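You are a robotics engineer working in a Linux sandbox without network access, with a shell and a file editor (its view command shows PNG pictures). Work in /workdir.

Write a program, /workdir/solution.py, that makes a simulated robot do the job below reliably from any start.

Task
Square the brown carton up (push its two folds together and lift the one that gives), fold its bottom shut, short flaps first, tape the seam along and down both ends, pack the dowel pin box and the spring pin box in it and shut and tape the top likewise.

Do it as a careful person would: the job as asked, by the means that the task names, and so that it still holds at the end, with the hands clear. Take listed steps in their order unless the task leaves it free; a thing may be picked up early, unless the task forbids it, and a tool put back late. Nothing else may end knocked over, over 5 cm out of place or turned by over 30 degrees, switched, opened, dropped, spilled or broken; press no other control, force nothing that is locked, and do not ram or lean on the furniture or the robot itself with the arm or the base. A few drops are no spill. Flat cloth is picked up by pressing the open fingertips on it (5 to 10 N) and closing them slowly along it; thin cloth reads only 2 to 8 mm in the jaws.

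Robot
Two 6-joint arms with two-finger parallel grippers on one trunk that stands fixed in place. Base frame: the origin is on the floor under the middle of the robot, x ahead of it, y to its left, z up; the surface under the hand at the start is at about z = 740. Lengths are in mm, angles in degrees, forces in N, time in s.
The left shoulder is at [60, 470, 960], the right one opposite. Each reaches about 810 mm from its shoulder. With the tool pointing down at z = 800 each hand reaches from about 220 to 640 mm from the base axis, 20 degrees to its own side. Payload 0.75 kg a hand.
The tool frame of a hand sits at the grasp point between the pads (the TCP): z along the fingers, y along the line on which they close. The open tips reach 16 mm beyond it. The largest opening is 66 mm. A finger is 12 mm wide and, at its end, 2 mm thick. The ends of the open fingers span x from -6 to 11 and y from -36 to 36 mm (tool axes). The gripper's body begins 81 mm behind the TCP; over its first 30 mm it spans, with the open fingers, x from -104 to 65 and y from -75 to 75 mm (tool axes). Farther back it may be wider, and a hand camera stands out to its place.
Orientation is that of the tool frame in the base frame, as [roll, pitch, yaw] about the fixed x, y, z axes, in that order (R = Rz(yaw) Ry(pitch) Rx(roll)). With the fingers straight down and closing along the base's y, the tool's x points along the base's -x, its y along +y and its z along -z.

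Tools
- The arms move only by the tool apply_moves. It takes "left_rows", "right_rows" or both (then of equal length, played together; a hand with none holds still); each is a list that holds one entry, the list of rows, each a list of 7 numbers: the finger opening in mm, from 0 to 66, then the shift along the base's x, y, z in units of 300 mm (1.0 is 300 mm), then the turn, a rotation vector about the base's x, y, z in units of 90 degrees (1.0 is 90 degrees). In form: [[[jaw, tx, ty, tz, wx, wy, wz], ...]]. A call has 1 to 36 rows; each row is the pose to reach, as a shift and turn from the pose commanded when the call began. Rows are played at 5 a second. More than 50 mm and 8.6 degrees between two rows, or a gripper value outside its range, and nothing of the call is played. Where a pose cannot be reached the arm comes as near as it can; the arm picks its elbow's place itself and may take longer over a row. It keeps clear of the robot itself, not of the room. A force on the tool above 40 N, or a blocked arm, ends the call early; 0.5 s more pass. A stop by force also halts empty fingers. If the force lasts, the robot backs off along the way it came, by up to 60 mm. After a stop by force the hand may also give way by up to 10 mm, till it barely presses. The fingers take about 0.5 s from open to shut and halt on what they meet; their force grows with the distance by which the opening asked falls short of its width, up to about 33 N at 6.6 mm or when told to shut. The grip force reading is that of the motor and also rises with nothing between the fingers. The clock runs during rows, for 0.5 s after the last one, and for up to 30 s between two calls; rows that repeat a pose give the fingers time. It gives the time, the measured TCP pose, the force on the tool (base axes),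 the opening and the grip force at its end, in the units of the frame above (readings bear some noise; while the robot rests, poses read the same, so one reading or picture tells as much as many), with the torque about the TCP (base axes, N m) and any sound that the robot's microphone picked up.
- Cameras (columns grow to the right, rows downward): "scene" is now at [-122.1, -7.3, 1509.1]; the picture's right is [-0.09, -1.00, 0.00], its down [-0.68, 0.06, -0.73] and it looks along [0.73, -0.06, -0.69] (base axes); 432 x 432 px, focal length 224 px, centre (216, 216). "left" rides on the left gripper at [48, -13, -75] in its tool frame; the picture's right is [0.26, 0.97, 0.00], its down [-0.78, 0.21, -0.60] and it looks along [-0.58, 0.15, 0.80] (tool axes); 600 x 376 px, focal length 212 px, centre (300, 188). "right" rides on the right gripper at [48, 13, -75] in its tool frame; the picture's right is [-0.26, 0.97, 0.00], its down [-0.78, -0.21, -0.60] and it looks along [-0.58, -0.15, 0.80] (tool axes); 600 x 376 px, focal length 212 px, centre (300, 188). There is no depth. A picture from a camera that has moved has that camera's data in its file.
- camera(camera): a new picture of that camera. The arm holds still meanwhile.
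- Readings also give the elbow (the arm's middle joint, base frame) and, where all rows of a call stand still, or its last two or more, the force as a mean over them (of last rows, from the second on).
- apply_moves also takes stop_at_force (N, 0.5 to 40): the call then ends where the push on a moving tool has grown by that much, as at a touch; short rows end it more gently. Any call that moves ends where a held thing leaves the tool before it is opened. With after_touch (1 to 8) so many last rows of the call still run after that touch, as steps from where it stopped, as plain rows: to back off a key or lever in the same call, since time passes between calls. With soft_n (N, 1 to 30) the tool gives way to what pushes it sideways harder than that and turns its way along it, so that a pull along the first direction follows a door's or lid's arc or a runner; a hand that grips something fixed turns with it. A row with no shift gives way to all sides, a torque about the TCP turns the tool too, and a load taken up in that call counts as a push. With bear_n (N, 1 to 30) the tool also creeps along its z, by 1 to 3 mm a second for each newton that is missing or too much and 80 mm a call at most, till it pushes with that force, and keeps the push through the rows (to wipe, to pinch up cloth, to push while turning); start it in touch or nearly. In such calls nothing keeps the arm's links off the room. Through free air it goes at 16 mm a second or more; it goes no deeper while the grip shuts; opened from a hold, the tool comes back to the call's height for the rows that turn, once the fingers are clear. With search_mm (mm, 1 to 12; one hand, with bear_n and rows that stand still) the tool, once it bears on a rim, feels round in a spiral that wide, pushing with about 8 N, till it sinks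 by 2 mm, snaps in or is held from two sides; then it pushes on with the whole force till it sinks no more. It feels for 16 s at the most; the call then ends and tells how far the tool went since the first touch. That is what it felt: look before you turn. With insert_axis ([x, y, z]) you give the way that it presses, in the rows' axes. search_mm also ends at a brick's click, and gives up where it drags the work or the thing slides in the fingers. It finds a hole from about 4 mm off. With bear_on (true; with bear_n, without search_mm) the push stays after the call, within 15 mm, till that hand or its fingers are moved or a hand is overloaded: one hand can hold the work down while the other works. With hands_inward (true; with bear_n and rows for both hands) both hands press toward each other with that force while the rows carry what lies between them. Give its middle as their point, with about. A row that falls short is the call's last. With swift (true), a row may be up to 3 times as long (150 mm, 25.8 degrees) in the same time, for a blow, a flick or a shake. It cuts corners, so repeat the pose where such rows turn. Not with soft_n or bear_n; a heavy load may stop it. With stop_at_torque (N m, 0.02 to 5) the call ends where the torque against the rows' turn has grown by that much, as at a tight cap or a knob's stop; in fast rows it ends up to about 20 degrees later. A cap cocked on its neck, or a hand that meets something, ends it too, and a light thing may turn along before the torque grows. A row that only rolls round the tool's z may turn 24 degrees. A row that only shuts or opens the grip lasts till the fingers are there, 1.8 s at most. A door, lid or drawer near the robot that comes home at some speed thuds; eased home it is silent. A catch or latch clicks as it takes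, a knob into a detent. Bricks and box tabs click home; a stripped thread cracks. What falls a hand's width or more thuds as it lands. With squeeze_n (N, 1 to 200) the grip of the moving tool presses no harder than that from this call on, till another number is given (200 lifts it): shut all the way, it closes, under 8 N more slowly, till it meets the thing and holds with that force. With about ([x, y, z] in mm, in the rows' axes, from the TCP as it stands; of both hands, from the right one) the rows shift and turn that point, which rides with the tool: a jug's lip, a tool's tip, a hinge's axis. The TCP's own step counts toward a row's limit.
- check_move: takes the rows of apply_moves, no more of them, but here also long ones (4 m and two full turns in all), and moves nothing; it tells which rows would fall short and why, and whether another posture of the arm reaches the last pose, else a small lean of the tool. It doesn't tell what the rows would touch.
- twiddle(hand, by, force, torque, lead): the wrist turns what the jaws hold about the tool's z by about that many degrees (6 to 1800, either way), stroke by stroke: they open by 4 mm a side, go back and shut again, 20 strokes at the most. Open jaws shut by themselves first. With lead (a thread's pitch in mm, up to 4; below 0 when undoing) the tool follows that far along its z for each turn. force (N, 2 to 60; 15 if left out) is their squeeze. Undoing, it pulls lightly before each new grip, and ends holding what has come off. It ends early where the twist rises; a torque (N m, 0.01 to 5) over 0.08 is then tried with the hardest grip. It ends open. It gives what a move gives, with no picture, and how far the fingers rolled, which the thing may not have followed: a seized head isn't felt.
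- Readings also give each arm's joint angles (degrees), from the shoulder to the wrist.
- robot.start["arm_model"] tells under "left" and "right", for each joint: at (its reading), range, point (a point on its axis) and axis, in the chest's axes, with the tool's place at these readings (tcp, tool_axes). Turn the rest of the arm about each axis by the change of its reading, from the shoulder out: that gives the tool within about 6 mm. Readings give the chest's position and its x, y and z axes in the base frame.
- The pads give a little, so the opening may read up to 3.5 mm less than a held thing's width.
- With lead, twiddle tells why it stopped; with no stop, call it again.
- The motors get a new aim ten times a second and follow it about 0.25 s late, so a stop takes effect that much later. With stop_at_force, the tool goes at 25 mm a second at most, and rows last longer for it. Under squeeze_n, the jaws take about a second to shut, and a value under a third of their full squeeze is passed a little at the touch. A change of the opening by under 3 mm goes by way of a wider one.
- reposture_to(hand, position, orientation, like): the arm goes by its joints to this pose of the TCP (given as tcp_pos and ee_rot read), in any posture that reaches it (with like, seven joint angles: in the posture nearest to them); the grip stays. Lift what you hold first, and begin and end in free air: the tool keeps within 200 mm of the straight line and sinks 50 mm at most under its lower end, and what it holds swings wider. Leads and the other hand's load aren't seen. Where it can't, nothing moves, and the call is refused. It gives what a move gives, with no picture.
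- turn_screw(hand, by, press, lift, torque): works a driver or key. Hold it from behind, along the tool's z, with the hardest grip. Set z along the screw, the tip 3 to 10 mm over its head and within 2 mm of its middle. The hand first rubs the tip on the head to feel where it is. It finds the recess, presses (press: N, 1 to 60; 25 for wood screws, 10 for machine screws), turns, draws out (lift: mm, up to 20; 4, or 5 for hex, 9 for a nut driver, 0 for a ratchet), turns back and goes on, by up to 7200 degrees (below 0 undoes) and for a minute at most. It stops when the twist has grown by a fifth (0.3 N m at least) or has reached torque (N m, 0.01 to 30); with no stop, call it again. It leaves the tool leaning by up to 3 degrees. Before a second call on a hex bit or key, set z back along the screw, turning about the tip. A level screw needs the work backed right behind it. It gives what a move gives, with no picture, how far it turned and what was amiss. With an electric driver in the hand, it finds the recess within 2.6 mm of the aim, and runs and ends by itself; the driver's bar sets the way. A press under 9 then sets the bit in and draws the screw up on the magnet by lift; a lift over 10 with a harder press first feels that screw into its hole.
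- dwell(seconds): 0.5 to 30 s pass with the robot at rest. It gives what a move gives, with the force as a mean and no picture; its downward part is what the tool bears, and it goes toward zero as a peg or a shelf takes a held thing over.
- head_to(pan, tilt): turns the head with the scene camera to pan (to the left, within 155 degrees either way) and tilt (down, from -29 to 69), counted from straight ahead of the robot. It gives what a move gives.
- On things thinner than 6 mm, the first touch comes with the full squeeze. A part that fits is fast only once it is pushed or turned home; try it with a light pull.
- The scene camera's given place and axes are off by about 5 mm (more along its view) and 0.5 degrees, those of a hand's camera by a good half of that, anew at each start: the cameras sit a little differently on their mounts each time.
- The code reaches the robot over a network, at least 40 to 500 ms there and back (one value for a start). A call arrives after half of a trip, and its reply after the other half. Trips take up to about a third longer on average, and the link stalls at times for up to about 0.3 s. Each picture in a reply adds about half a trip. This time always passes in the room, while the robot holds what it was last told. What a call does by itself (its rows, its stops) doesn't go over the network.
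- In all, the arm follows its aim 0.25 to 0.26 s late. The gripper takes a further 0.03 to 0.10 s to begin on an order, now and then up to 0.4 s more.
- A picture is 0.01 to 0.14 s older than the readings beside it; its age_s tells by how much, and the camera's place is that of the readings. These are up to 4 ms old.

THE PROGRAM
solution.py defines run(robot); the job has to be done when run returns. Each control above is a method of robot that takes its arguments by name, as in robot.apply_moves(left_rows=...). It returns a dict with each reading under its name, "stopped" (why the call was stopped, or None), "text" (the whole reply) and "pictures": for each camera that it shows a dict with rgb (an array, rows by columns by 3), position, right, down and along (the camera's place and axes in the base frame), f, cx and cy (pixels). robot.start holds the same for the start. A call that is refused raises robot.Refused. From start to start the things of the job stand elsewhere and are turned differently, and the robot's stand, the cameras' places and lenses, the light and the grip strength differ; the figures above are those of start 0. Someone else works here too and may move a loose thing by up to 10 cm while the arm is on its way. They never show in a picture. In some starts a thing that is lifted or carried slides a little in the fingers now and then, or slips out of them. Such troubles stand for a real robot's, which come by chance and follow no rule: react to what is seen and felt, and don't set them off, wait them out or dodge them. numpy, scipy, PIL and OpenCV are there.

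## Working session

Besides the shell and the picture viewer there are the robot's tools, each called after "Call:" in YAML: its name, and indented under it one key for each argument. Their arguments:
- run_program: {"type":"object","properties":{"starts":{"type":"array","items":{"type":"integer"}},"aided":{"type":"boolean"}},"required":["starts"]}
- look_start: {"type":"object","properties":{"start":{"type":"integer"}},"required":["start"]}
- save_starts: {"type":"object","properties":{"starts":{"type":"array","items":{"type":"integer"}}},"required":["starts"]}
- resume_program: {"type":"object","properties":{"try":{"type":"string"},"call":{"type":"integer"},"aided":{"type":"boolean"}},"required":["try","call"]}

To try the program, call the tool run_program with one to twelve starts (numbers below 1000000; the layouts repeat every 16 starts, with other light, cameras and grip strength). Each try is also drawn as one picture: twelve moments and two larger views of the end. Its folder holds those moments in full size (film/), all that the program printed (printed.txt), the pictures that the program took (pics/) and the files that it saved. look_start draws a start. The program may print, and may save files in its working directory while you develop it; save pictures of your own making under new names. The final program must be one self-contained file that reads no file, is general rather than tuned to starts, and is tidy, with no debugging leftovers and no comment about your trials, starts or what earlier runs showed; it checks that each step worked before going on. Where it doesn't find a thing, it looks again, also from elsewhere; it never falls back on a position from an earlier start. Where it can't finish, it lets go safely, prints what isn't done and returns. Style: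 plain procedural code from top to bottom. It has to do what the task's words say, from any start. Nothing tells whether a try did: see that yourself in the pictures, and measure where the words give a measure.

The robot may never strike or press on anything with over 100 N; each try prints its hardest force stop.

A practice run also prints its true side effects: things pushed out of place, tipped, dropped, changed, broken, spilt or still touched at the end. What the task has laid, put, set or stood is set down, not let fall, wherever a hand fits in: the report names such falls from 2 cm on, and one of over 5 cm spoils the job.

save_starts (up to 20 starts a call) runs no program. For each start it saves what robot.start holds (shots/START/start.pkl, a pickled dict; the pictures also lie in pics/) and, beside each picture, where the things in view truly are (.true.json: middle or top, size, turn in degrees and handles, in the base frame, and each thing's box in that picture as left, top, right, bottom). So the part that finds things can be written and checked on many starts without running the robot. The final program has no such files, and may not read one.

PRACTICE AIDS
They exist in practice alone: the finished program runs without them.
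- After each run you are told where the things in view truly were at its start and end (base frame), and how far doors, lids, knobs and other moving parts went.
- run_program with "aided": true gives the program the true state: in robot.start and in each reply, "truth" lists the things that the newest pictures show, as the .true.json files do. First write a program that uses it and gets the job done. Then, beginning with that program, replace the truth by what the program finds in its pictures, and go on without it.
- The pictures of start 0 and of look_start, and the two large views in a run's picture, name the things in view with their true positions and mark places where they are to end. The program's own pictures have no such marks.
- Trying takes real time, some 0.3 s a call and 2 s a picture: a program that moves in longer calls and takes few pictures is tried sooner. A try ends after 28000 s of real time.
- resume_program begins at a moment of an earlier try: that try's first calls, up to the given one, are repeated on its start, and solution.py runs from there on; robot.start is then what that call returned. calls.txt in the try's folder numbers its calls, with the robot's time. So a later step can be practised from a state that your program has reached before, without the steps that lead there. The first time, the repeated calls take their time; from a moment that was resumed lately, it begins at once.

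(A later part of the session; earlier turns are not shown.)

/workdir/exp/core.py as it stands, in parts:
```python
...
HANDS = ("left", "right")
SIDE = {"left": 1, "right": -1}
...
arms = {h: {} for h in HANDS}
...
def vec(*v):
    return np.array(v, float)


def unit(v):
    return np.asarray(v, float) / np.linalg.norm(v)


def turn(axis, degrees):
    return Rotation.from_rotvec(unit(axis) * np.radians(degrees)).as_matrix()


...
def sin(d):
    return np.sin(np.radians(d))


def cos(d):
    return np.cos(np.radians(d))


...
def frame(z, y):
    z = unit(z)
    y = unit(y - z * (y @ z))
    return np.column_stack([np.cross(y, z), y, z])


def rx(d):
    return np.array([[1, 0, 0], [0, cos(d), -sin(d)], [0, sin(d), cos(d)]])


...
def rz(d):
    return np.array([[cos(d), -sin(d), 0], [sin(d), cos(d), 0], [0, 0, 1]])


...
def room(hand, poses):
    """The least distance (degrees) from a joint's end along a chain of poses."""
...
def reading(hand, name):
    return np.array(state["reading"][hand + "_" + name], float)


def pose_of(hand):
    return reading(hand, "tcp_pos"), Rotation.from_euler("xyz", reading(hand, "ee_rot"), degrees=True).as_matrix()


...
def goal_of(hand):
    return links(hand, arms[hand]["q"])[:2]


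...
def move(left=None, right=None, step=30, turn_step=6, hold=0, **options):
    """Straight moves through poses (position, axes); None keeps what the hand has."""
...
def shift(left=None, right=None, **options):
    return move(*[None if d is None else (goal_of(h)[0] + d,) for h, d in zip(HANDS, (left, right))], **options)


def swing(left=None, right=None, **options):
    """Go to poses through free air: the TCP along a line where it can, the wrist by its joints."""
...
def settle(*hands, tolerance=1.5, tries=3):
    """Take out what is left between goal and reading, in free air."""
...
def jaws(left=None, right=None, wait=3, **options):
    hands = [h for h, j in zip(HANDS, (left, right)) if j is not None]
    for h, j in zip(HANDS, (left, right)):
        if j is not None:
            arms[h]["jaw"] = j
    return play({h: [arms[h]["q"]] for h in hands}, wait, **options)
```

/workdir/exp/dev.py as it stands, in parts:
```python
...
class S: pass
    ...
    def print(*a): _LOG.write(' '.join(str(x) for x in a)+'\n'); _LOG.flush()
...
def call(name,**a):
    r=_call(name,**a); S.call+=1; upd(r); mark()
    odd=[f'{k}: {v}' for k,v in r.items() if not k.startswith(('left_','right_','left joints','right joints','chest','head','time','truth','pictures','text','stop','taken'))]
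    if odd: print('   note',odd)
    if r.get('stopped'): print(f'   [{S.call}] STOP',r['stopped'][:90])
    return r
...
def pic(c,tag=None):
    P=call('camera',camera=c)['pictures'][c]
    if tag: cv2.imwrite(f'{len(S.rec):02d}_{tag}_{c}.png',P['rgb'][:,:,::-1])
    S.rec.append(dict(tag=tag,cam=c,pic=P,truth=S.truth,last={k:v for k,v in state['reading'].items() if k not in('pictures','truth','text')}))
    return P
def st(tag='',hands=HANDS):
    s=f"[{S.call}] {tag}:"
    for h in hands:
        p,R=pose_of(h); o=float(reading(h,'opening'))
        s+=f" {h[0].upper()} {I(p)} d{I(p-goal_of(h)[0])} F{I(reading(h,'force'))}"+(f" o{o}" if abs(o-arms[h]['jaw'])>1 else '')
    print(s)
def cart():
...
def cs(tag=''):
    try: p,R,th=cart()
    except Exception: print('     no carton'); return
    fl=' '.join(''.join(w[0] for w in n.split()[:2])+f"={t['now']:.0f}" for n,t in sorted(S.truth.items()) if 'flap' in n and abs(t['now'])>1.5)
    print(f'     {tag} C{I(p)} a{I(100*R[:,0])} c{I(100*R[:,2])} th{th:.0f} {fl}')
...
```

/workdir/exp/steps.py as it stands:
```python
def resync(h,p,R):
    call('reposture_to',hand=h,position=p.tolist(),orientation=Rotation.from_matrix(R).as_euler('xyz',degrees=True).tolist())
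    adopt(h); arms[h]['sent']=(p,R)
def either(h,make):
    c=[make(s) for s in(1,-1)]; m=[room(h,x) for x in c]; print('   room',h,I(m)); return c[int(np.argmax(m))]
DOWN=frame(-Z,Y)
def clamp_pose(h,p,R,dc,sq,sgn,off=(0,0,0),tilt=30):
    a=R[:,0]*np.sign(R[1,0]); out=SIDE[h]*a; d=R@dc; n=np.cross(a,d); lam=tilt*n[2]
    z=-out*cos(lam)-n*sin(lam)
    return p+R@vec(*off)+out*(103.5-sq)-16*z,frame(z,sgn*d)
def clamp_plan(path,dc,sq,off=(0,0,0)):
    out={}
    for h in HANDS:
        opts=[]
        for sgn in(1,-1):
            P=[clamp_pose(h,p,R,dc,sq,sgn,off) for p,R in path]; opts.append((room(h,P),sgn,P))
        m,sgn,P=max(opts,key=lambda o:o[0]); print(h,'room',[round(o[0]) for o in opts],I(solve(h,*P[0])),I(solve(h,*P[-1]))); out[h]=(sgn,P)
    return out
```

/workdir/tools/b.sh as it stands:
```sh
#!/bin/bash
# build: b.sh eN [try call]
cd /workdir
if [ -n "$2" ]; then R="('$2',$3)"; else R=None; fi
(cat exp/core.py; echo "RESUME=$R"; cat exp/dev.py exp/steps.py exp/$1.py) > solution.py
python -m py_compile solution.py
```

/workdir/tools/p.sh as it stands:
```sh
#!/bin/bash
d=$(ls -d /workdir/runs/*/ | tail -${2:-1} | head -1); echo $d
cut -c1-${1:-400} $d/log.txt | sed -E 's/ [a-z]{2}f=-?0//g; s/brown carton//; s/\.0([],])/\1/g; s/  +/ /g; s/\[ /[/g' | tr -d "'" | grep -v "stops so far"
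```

```bash
cd /workdir && cat > exp/e11.py <<'EOF'
def main():
    p,R,th=cart(); a=R[:,0]; b=np.cross(a,Z); hinge=p+50.5*Z
    def Q(h,r,phi,lean):
        out=-SIDE[h]*b; d=unit(-Z-out*np.tan(np.radians(lean))-SIDE[h]*a*0.7); tip=hinge+out*(71.7-r*sin(phi))+Z*r*cos(phi)
        return tip-16*d,frame(d,np.cross(d,-out))
    W=[(62,-20,25),(58,-8,25),(54,5,25),(51,20,25),(49,32,24),(47,45,22),(45,70,20),(44,90,20),(44,100,20)]
    shift(*[SIDE[h]*a*60+30*Z for h in HANDS])
    swing(*[(Q(h,*W[0])[0]+50*Z,Q(h,*W[0])[1]) for h in HANDS]); move(*[Q(h,*W[0]) for h in HANDS]); settle(*HANDS)
    for w in W[1:]:
        move(*[Q(h,*w) for h in HANDS],step=5); st(str(w)); cs()
        if np.linalg.norm(pose_of('left')[0]-goal_of('left')[0])>32: return
    pic('scene','shut')
    call('dwell',seconds=2); cs()
    move(*[[Q(h,50,60,20),Q(h,110,10,20)] for h in HANDS],step=12); cs()
    pic('scene','free')
EOF
tools/b.sh e11 runs/026_start0 83
```

```text
(no output)
```

Call:
resume_program:
  try: "runs/026_start0"
  call: 83
  aided: true

```text
start 0: the program ran to its end; ended at 146 s after 12 calls; force stops 0; side effects: pin carton back bottom is still touched; pin carton front bottom is still touched; picture: runs/027_start0/film.png
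truly, at the start (base frame, mm): dowel pin box middle [597.0, 88.0, 757.0], turned 96.0 degrees; brown carton inside top [357.0, -32.0, 813.0], turned -101.0 degrees; spring pin box middle [580.0, -133.0, 757.0], turned 153.0 degrees; brown carton back wall middle [374.0, -177.0, 751.0], turned to 178.0 degrees (shut 90.0, open 0.0); brown carton back top flap middle [459.0, -194.0, 751.0], turned to 0.0 degrees (shut 90.0, open 0.0); brown carton back bottom flap middle [289.0, -161.0, 751.0], turned to 0.0 degrees (shut 90.0, open 0.0); red tape gun middle [415.0, 239.0, 769.0], turned 2.0 degrees; brown carton left bottom flap middle [326.0, 5.0, 748.0], turned to 0.0 degrees (shut 90.0, open 0.0); brown carton left wall middle [407.0, -10.0, 748.0], turned to 2.0 degrees (shut 90.0, open 0.0); brown carton front bottom flap middle [316.0, -24.0, 742.0], turned to 0.0 degrees (shut 90.0, open 0.0); brown carton front top flap middle [486.0, -56.0, 742.0], turned to 0.0 degrees (shut 90.0, open 0.0); brown carton left top flap middle [487.0, -26.0, 748.0], turned to 0.0 degrees (shut 90.0, open 0.0)
truly, at the end (base frame, mm): brown carton middle [276.0, -37.0, 861.0], turned -95.0 degrees; dowel pin box middle [597.0, 88.0, 757.0], turned 96.0 degrees; brown carton inside top [347.0, -43.0, 906.0], turned -95.0 degrees; spring pin box middle [586.0, -135.0, 757.0], turned 154.0 degrees; brown carton back bottom flap middle [409.0, -48.0, 946.0], turned to 15.6 degrees (shut 90.0, open 0.0); brown carton front bottom flap middle [287.0, -38.0, 946.0], turned to 19.1 degrees (shut 90.0, open 0.0); brown carton right bottom flap middle [341.0, -109.0, 913.0], turned to 81.5 degrees (shut 90.0, open 0.0); brown carton back wall middle [419.0, -49.0, 861.0], turned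 to 89.8 degrees (shut 90.0, open 0.0); brown carton left bottom flap middle [354.0, 23.0, 915.0], turned to 79.5 degrees (shut 90.0, open 0.0); brown carton right wall middle [338.0, -145.0, 861.0], turned to 90.2 degrees (shut 90.0, open 0.0); brown carton left wall middle [357.0, 58.0, 861.0], turned to 90.2 degrees (shut 90.0, open 0.0); brown carton back top flap middle [420.0, -49.0, 775.0], turned to -1.1 degrees (shut 90.0, open 0.0); brown carton front top flap middle [277.0, -37.0, 775.0], turned to 2.1 degrees (shut 90.0, open 0.0); brown carton right top flap middle [338.0, -144.0, 779.0], turned to 0.2 degrees (shut 90.0, open 0.0); brown carton left top flap middle [357.0, 58.0, 779.0], turned to 0.0 degrees (shut 90.0, open 0.0); red tape gun middle [416.0, 241.0, 769.0], turned 3.0 degrees
truly, parts that move: brown carton back wall turns from 90 (shut) to 0 (open) degrees: 178 at the start, 84.4 to 178 on the way, 89.8 at the end; brown carton back top flap turns from 90 (shut) to 0 (open) degrees: 0 at the start, -1.3 to 0.5 on the way, -1.1 at the end; brown carton back bottom flap turns from 90 (shut) to 0 (open) degrees: 0 at the start, 0 to 15.6 on the way, 15.6 at the end; brown carton left bottom flap turns from 90 (shut) to 0 (open) degrees: 0 at the start, 0 to 140.1 on the way, 79.5 at the end; brown carton left wall turns from 90 (shut) to 0 (open) degrees: 2 at the start, 2 to 95.6 on the way, 90.2 at the end; brown carton front bottom flap turns from 90 (shut) to 0 (open) degrees: 0 at the start, 0 to 19.1 on the way, 19.1 at the end; brown carton front top flap turns from 90 (shut) to 0 (open) degrees: 0 at the start, -0.3 to 2.2 on the way, 2.1 at the end; brown carton left top flap turns from 90 (shut) to 0 (open) degrees: 0 at the start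, 0 to 0 on the way, 0 at the end
```

```bash
cd /workdir && tools/p.sh
```

```text
/workdir/runs/027_start0/
[91] (58, -8, 25): L (267,-26,983) d(-1,0,2) F(-6,12,-3) R (438,-58,980) d(1,0,-2) F(19,12,1)
 C(350,-43,861) a(9,100,0) c(0,0,-100) th89 lb=78 rb=81
[92] (54, 5, 25): L (275,-30,981) d(-6,-3,3) F(-9,10,0) R (431,-61,978) d(6,-4,0) F(21,11,2)
 C(349,-43,861) a(8,100,0) c(0,0,-100) th89 bb=8 fb=9 lb=78 rb=81
[93] (51, 20, 25): L (281,-34,977) d(-13,-5,5) F(-13,10,2) R (424,-63,976) d(13,-7,4) F(25,9,4)
 C(348,-43,861) a(9,100,0) c(0,0,-100) th90 bb=14 fb=16 lb=79 rb=81
[94] (49, 32, 24): L (280,-41,974) d(-22,-12,8) F(-20,13,2) R (423,-66,974) d(20,-11,8) F(30,8,6)
 C(347,-43,861) a(9,100,0) c(0,0,-100) th90 bb=15 fb=18 ft=2 lb=79 rb=81
[95] (47, 45, 22): L (279,-45,968) d(-31,-15,11) F(-23,11,4) R (423,-71,969) d(28,-16,11) F(32,6,6)
 C(347,-43,861) a(9,100,0) c(0,0,-100) th90 bb=16 fb=19 ft=2 lb=80 rb=82
```

```bash
cd /workdir
cat >> exp/steps.py <<'EOF'
def cam_axes(h):
    s=SIDE[h]; C=np.array([[0.26*s,0.97,0],[-0.78,0.21*s,-0.60],[-0.58,0.15*s,0.80]]).T
    U,_,W=np.linalg.svd(C); return vec(48,-13*s,-75),U@W
def viewpose(h,eye,target,down,up=25):
    c,C=cam_axes(h); W=frame(target-eye,down)@rx(-up); R=W@C.T
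    return eye-R@c,R
EOF
cat > exp/e12.py <<'EOF'
def main():
    for h in HANDS: resync(h,vec(330,SIDE[h]*300,1080),DOWN)
    tg=vec(350,-100,1060)
    best=max((viewpose('left',vec(350,130,1060),tg,rz(0)@turn(Y,d)@Z,22) for d in range(0,360,30)),key=lambda P:room('left',[P]))
    swing(best,None); settle('left')
    for jaw in (0,66):
        for yaw in (0,90):
            arms['right']['jaw']=jaw
            swing(None,(vec(350,-100,1010),rz(yaw)@DOWN)); settle('right'); pic('left',f'h{jaw}_{yaw}')
EOF
tools/b.sh e12
```

```text
(no output)
```

Call:
run_program:
  starts: [0]
  aided: true

```text
start 0: the program ran to its end; ended at 27 s after 20 calls; force stops 0; side effects: none; picture: runs/028_start0/film.png
truly, at the start (base frame, mm): dowel pin box middle [597.0, 88.0, 757.0], turned 96.0 degrees; brown carton inside top [357.0, -32.0, 813.0], turned -101.0 degrees; spring pin box middle [580.0, -133.0, 757.0], turned 153.0 degrees; brown carton back wall middle [374.0, -177.0, 751.0], turned to 178.0 degrees (shut 90.0, open 0.0); brown carton back top flap middle [459.0, -194.0, 751.0], turned to 0.0 degrees (shut 90.0, open 0.0); brown carton back bottom flap middle [289.0, -161.0, 751.0], turned to 0.0 degrees (shut 90.0, open 0.0); red tape gun middle [415.0, 239.0, 769.0], turned 2.0 degrees; brown carton left bottom flap middle [326.0, 5.0, 748.0], turned to 0.0 degrees (shut 90.0, open 0.0); brown carton left wall middle [407.0, -10.0, 748.0], turned to 2.0 degrees (shut 90.0, open 0.0); brown carton front bottom flap middle [316.0, -24.0, 742.0], turned to 0.0 degrees (shut 90.0, open 0.0); brown carton front top flap middle [486.0, -56.0, 742.0], turned to 0.0 degrees (shut 90.0, open 0.0); brown carton left top flap middle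 [487.0, -26.0, 748.0], turned to 0.0 degrees (shut 90.0, open 0.0)
truly, at the end (base frame, mm): dowel pin box middle [597.0, 88.0, 757.0], turned 96.0 degrees; brown carton inside top [357.0, -32.0, 813.0], turned -101.0 degrees; spring pin box middle [580.0, -133.0, 757.0], turned 153.0 degrees; brown carton back wall middle [374.0, -177.0, 751.0], turned to 178.0 degrees (shut 90.0, open 0.0); brown carton back bottom flap middle [289.0, -161.0, 751.0], turned to 0.0 degrees (shut 90.0, open 0.0); brown carton front bottom flap middle [316.0, -24.0, 742.0], turned to 0.0 degrees (shut 90.0, open 0.0); brown carton left wall middle [407.0, -10.0, 748.0], turned to 2.0 degrees (shut 90.0, open 0.0); brown carton left bottom flap middle [326.0, 5.0, 748.0], turned to 0.0 degrees (shut 90.0, open 0.0); brown carton back top flap middle [459.0, -194.0, 751.0], turned to 0.0 degrees (shut 90.0, open 0.0); brown carton front top flap middle [486.0, -56.0, 742.0], turned to 0.0 degrees (shut 90.0, open 0.0); brown carton left top flap middle [487.0, -26.0, 748.0], turned to 0.0 degrees (shut 90.0, open 0.0); red tape gun middle [415.0, 239.0, 769.0], turned 2.0 degrees
truly, parts that move: brown carton back wall turns from 90 (shut) to 0 (open) degrees: 178 at the start, 178 to 178 on the way, 178 at the end; brown carton back top flap turns from 90 (shut) to 0 (open) degrees: 0 at the start, 0 to 0 on the way, 0 at the end; brown carton back bottom flap turns from 90 (shut) to 0 (open) degrees: 0 at the start, 0 to 0 on the way, 0 at the end; brown carton left bottom flap turns from 90 (shut) to 0 (open) degrees: 0 at the start, 0 to 0 on the way, 0 at the end; brown carton left wall turns from 90 (shut) to 0 (open) degrees: 2 at the start, 2 to 2 on the way, 2 at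 the end; brown carton front bottom flap turns from 90 (shut) to 0 (open) degrees: 0 at the start, 0 to 0 on the way, 0 at the end; brown carton front top flap turns from 90 (shut) to 0 (open) degrees: 0 at the start, 0 to 0 on the way, 0 at the end; brown carton left top flap turns from 90 (shut) to 0 (open) degrees: 0 at the start, 0 to 0 on the way, 0 at the end
```

```bash
cd /workdir && tools/p.sh; cat > tools/handshape.py <<'EOF'
import pickle,numpy as np,cv2,glob
from scipy.spatial.transform import Rotation
rec=pickle.load(open(sorted(glob.glob('runs/*/'))[-1]+'rec.pkl','rb')); out=[]
for r in rec:
    P=r['pic']; p=np.array(r['last']['right_tcp_pos']); R=Rotation.from_euler('xyz',r['last']['right_ee_rot'],degrees=True).as_matrix()
    k=0 if abs(R[0,0])>0.7 else 1
    s=1.9; u,v=np.meshgrid(np.arange(-110*s,110*s)/s,np.arange(-170*s,40*s)/s)
    W=p+u[...,None]*R[:,k]+v[...,None]*R[:,2]-P['position']
    d=W@P['along']; im=cv2.remap(P['rgb'][:,:,::-1].copy(),(W@P['right']/d*P['f']+P['cx']).astype('f4'),(W@P['down']/d*P['f']+P['cy']).astype('f4'),cv2.INTER_CUBIC)
    im=(255*(im/255.)**0.7).astype('u1')
    for g in range(-100,101,20):
        for z in range(-160,41,20): cv2.circle(im,(int((g+110)*s),int((z+170)*s)),1,(0,0,255) if g and z else (0,255,0),-1)
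    cv2.putText(im,'xy'[k]+r['tag'],(4,14),0,0.5,(0,255,255)); out.append(im)
cv2.imwrite('view/a.png',np.hstack(out))
EOF
python tools/handshape.py
```

```text
/workdir/runs/028_start0/
```

View /workdir/view/a.png

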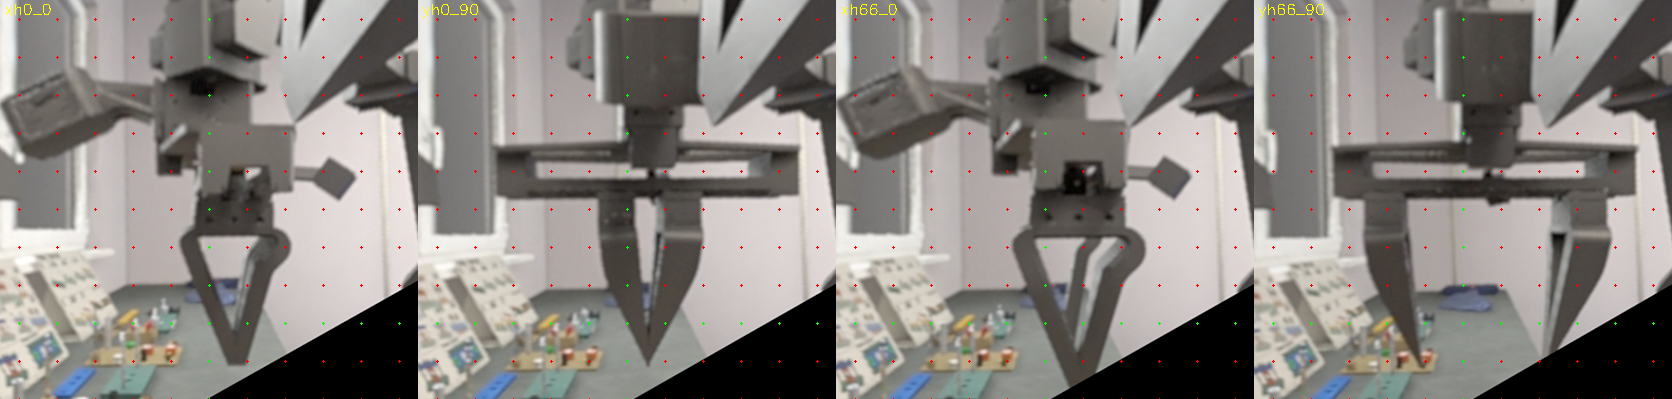

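```bash
cd /workdir
cat > exp/e10.py <<'EOF'
def main():
    p,R,th=cart(); cs()
    a=R[:,0]; hinge=p+46.5*Z; b=np.cross(a,Z)
    def P(h,r,phi,lean,w=66):
        out=SIDE[h]*a; d=-Z*cos(lean)-out*sin(lean); tip=hinge+out*(101.7-r*sin(phi))+Z*r*cos(phi)+8*b
        M=frame(d,a)
        return tip-16*d+SIDE[h]*M[:,1]*w/2,M
    W=[(62,-22,32),(58,-8,32),(52,5,32),(47,20,30),(42,45,25),(38,70,20),(36,90,15),(36,115,12),(38,130,10)]
    for h in HANDS: print(room(h,[P(h,*w) for w in W]))
    shift(*[SIDE[h]*a*40+40*Z for h in HANDS]); jaws(66,66)
    swing(*[(P(h,*W[0])[0]+30*Z,P(h,*W[0])[1]) for h in HANDS])
    move(*[P(h,*W[0]) for h in HANDS]); settle(*HANDS)
    move(*[[P(h,*w) for w in W[1:7]] for h in HANDS],step=5); st(); cs()
    move(*[[P(h,*w) for w in W[7:]] for h in HANDS],step=5); st(); cs()
    for w,phi in ((45,132),(32,136),(24,146),(18,155),(14,162)):
        for h in HANDS: arms[h]['jaw']=w
        move(*[P(h,27/abs(cos(phi)),phi,8,w) for h in HANDS],step=5,hold=2); st(str(w)); cs(); print(reading('left','grip_force'))
    pic('left','in'); pic('scene','in')
    for h in HANDS: arms[h]['jaw']=66
    move(*[P(h,38,130,10) for h in HANDS],step=8)
    move(*[[P(h,30,90,10),P(h,90,10,20)] for h in HANDS],step=12); cs()
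    pic('scene','out')
EOF
tools/b.sh e10 runs/021_start0 70
```

```text
(no output)
```

Call:
resume_program:
  try: "runs/021_start0"
  call: 70
  aided: true

```text
start 0: the program ran to its end; ended at 132 s after 19 calls; force stops 0; side effects: none; picture: runs/029_start0/film.png
truly, at the start (base frame, mm): dowel pin box middle [597.0, 88.0, 757.0], turned 96.0 degrees; brown carton inside top [357.0, -32.0, 813.0], turned -101.0 degrees; spring pin box middle [580.0, -133.0, 757.0], turned 153.0 degrees; brown carton back wall middle [374.0, -177.0, 751.0], turned to 178.0 degrees (shut 90.0, open 0.0); brown carton back top flap middle [459.0, -194.0, 751.0], turned to 0.0 degrees (shut 90.0, open 0.0); brown carton back bottom flap middle [289.0, -161.0, 751.0], turned to 0.0 degrees (shut 90.0, open 0.0); red tape gun middle [415.0, 239.0, 769.0], turned 2.0 degrees; brown carton left bottom flap middle [326.0, 5.0, 748.0], turned to 0.0 degrees (shut 90.0, open 0.0); brown carton left wall middle [407.0, -10.0, 748.0], turned to 2.0 degrees (shut 90.0, open 0.0); brown carton front bottom flap middle [316.0, -24.0, 742.0], turned to 0.0 degrees (shut 90.0, open 0.0); brown carton front top flap middle [486.0, -56.0, 742.0], turned to 0.0 degrees (shut 90.0, open 0.0); brown carton left top flap middle [487.0, -26.0, 748.0], turned to 0.0 degrees (shut 90.0, open 0.0)
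truly, at the end (base frame, mm): brown carton middle [286.0, -37.0, 861.0], turned -95.0 degrees; dowel pin box middle [597.0, 88.0, 757.0], turned 96.0 degrees; brown carton inside top [357.0, -44.0, 906.0], turned -95.0 degrees; spring pin box middle [586.0, -135.0, 757.0], turned 154.0 degrees; brown carton right bottom flap middle [351.0, -110.0, 909.0], turned to 89.3 degrees (shut 90.0, open 0.0); brown carton left bottom flap middle [363.0, 22.0, 912.0], turned to 84.2 degrees (shut 90.0, open 0.0); brown carton back bottom flap middle [429.0, -51.0, 948.0], turned to 0.0 degrees (shut 90.0, open 0.0); brown carton right wall middle [348.0, -145.0, 861.0], turned to 89.5 degrees (shut 90.0, open 0.0); brown carton front bottom flap middle [286.0, -37.0, 948.0], turned to 0.2 degrees (shut 90.0, open 0.0); brown carton left wall middle [366.0, 57.0, 861.0], turned to 89.5 degrees (shut 90.0, open 0.0); brown carton back wall middle [429.0, -51.0, 861.0], turned to 90.5 degrees (shut 90.0, open 0.0); brown carton right top flap middle [348.0, -145.0, 779.0], turned to 0.2 degrees (shut 90.0, open 0.0); brown carton left top flap middle [366.0, 57.0, 779.0], turned to 0.0 degrees (shut 90.0, open 0.0); brown carton back top flap middle [428.0, -51.0, 775.0], turned to 0.2 degrees (shut 90.0, open 0.0); brown carton front top flap middle [286.0, -37.0, 775.0], turned to 1.1 degrees (shut 90.0, open 0.0); red tape gun middle [416.0, 241.0, 769.0], turned 3.0 degrees
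truly, parts that move: brown carton back wall turns from 90 (shut) to 0 (open) degrees: 178 at the start, 84.4 to 178 on the way, 90.5 at the end; brown carton back top flap turns from 90 (shut) to 0 (open) degrees: 0 at the start, 0 to 1.3 on the way, 0.2 at the end; brown carton back bottom flap turns from 90 (shut) to 0 (open) degrees: 0 at the start, 0 to 0 on the way, 0 at the end; brown carton left bottom flap turns from 90 (shut) to 0 (open) degrees: 0 at the start, 0 to 152.3 on the way, 84.2 at the end; brown carton left wall turns from 90 (shut) to 0 (open) degrees: 2 at the start, 2 to 95.6 on the way, 89.5 at the end; brown carton front bottom flap turns from 90 (shut) to 0 (open) degrees: 0 at the start, 0 to 0.2 on the way, 0.2 at the end; brown carton front top flap turns from 90 (shut) to 0 (open) degrees: 0 at the start, -0.3 to 1.4 on the way, 1.1 at the end; brown carton left top flap turns from 90 (shut) to 0 (open) degrees: 0 at the start, 0 to 0 on the way, 0 at the end
```

```bash
cd /workdir && tools/p.sh
```

```text
/workdir/runs/029_start0/
 C(356,-37,861) a(10,99,0) c(0,0,-100) th96 
37.915987132548246
41.62881194905823
[78] : L (374,62,923) d(0,-1,8) F(-7,9,3) R (351,-135,923) d(-2,5,8) F(-6,-4,3)
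 C(356,-34,861) a(10,99,0) c(0,0,-100) th91 lb=77 rb=86
[79] : L (374,64,901) d(-1,-5,8) F(-5,5,2) R (351,-141,901) d(-2,5,8) F(-6,-3,4)
 C(356,-34,861) a(10,100,0) c(0,0,-100) th91 lb=109 rb=128
[80] 45: L (374,58,900) d(1,0,6) F(-9,13,1) R (353,-132,899) d(-1,2,6) F(-9,-7,1)
 C(357,-34,861) a(8,100,0) c(0,0,-100) th91 lb=118 rb=136
0.6
[81] 32: L (373,56,899) d(0,1,4) F(-5,6,2) o33.1 R (353,-130,899) d(-1,2,5) F(-9,-8,1)
 C(356,-38,861) a(8,100,0) c(0,0,-100) th90 lb=126 rb=136
2.5
 [82] STOP stopped in row 3 (right hand): the held thing left the tool; the commanded pose is now the
[82] 24: L (372,58,899) d(0,0,0) F(-6,6,0) o27.2 R (352,-132,898) d(0,0,0) F(2,3,3) o27.9
 C(354,-40,861) a(8,100,0) c(0,0,-100) th89 lb=134 rb=142
1.5
 [83] STOP stopped in row 2 (right hand): the held thing left the tool; the commanded pose is now the
[83] 18: L (376,62,899) d(0,0,0) F(-3,3,2) o21.6 R (354,-136,899) d(0,0,0) F(1,2,3) o20.7
 C(357,-41,861) a(9,100,0) c(0,0,-100) th90 lb=146 rb=150
1.5
 [84] STOP stopped in row 2 (left hand): the held thing left the tool; the commanded pose is now the 
[84] 14: L (377,62,898) d(0,0,0) F(3,-4,3) o17.6 R (355,-138,899) d(0,0,0) F(2,2,0)
 C(358,-41,862) a(9,100,0) c(0,0,-100) th90 lb=152 rb=159
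0.7
 C(357,-44,861) a(9,100,0) c(0,0,-100) th90 lb=84 rb=89
```

```bash
cd /workdir; ls; ls exp tools runs
```

```text
__pycache__
exp
pics
runs
shots
solution.py
start0
tools
view
exp:
core.py
dev.py
e1.py
e10.py
e11.py
e12.py
e2.py
e3.py
e4.py
e5.py
e6.py
e7.py
e8.py
e9.py
kin.py
lib0.py
lib1.py
steps.py

runs:
002_start1
003_start0
004_start0
005_start4
006_start0
007_start11
007_start4
007_start5
008_start0
009_start0
010_start0
011_start0
012_start0
013_start0
014_start0
015_start0
016_start0
016_start5
017_start0
017_start5
018_start0
019_start0
020_start0
021_start0
022_start0
023_start0
024_start0
025_start0
026_start0
027_start0
028_start0
029_start0

tools:
a1.py
a2.py
a3.py
b.sh
handshape.py
lag.py
lag2.py
lag3.py
mont.py
off.py
p.sh
plot.py
```

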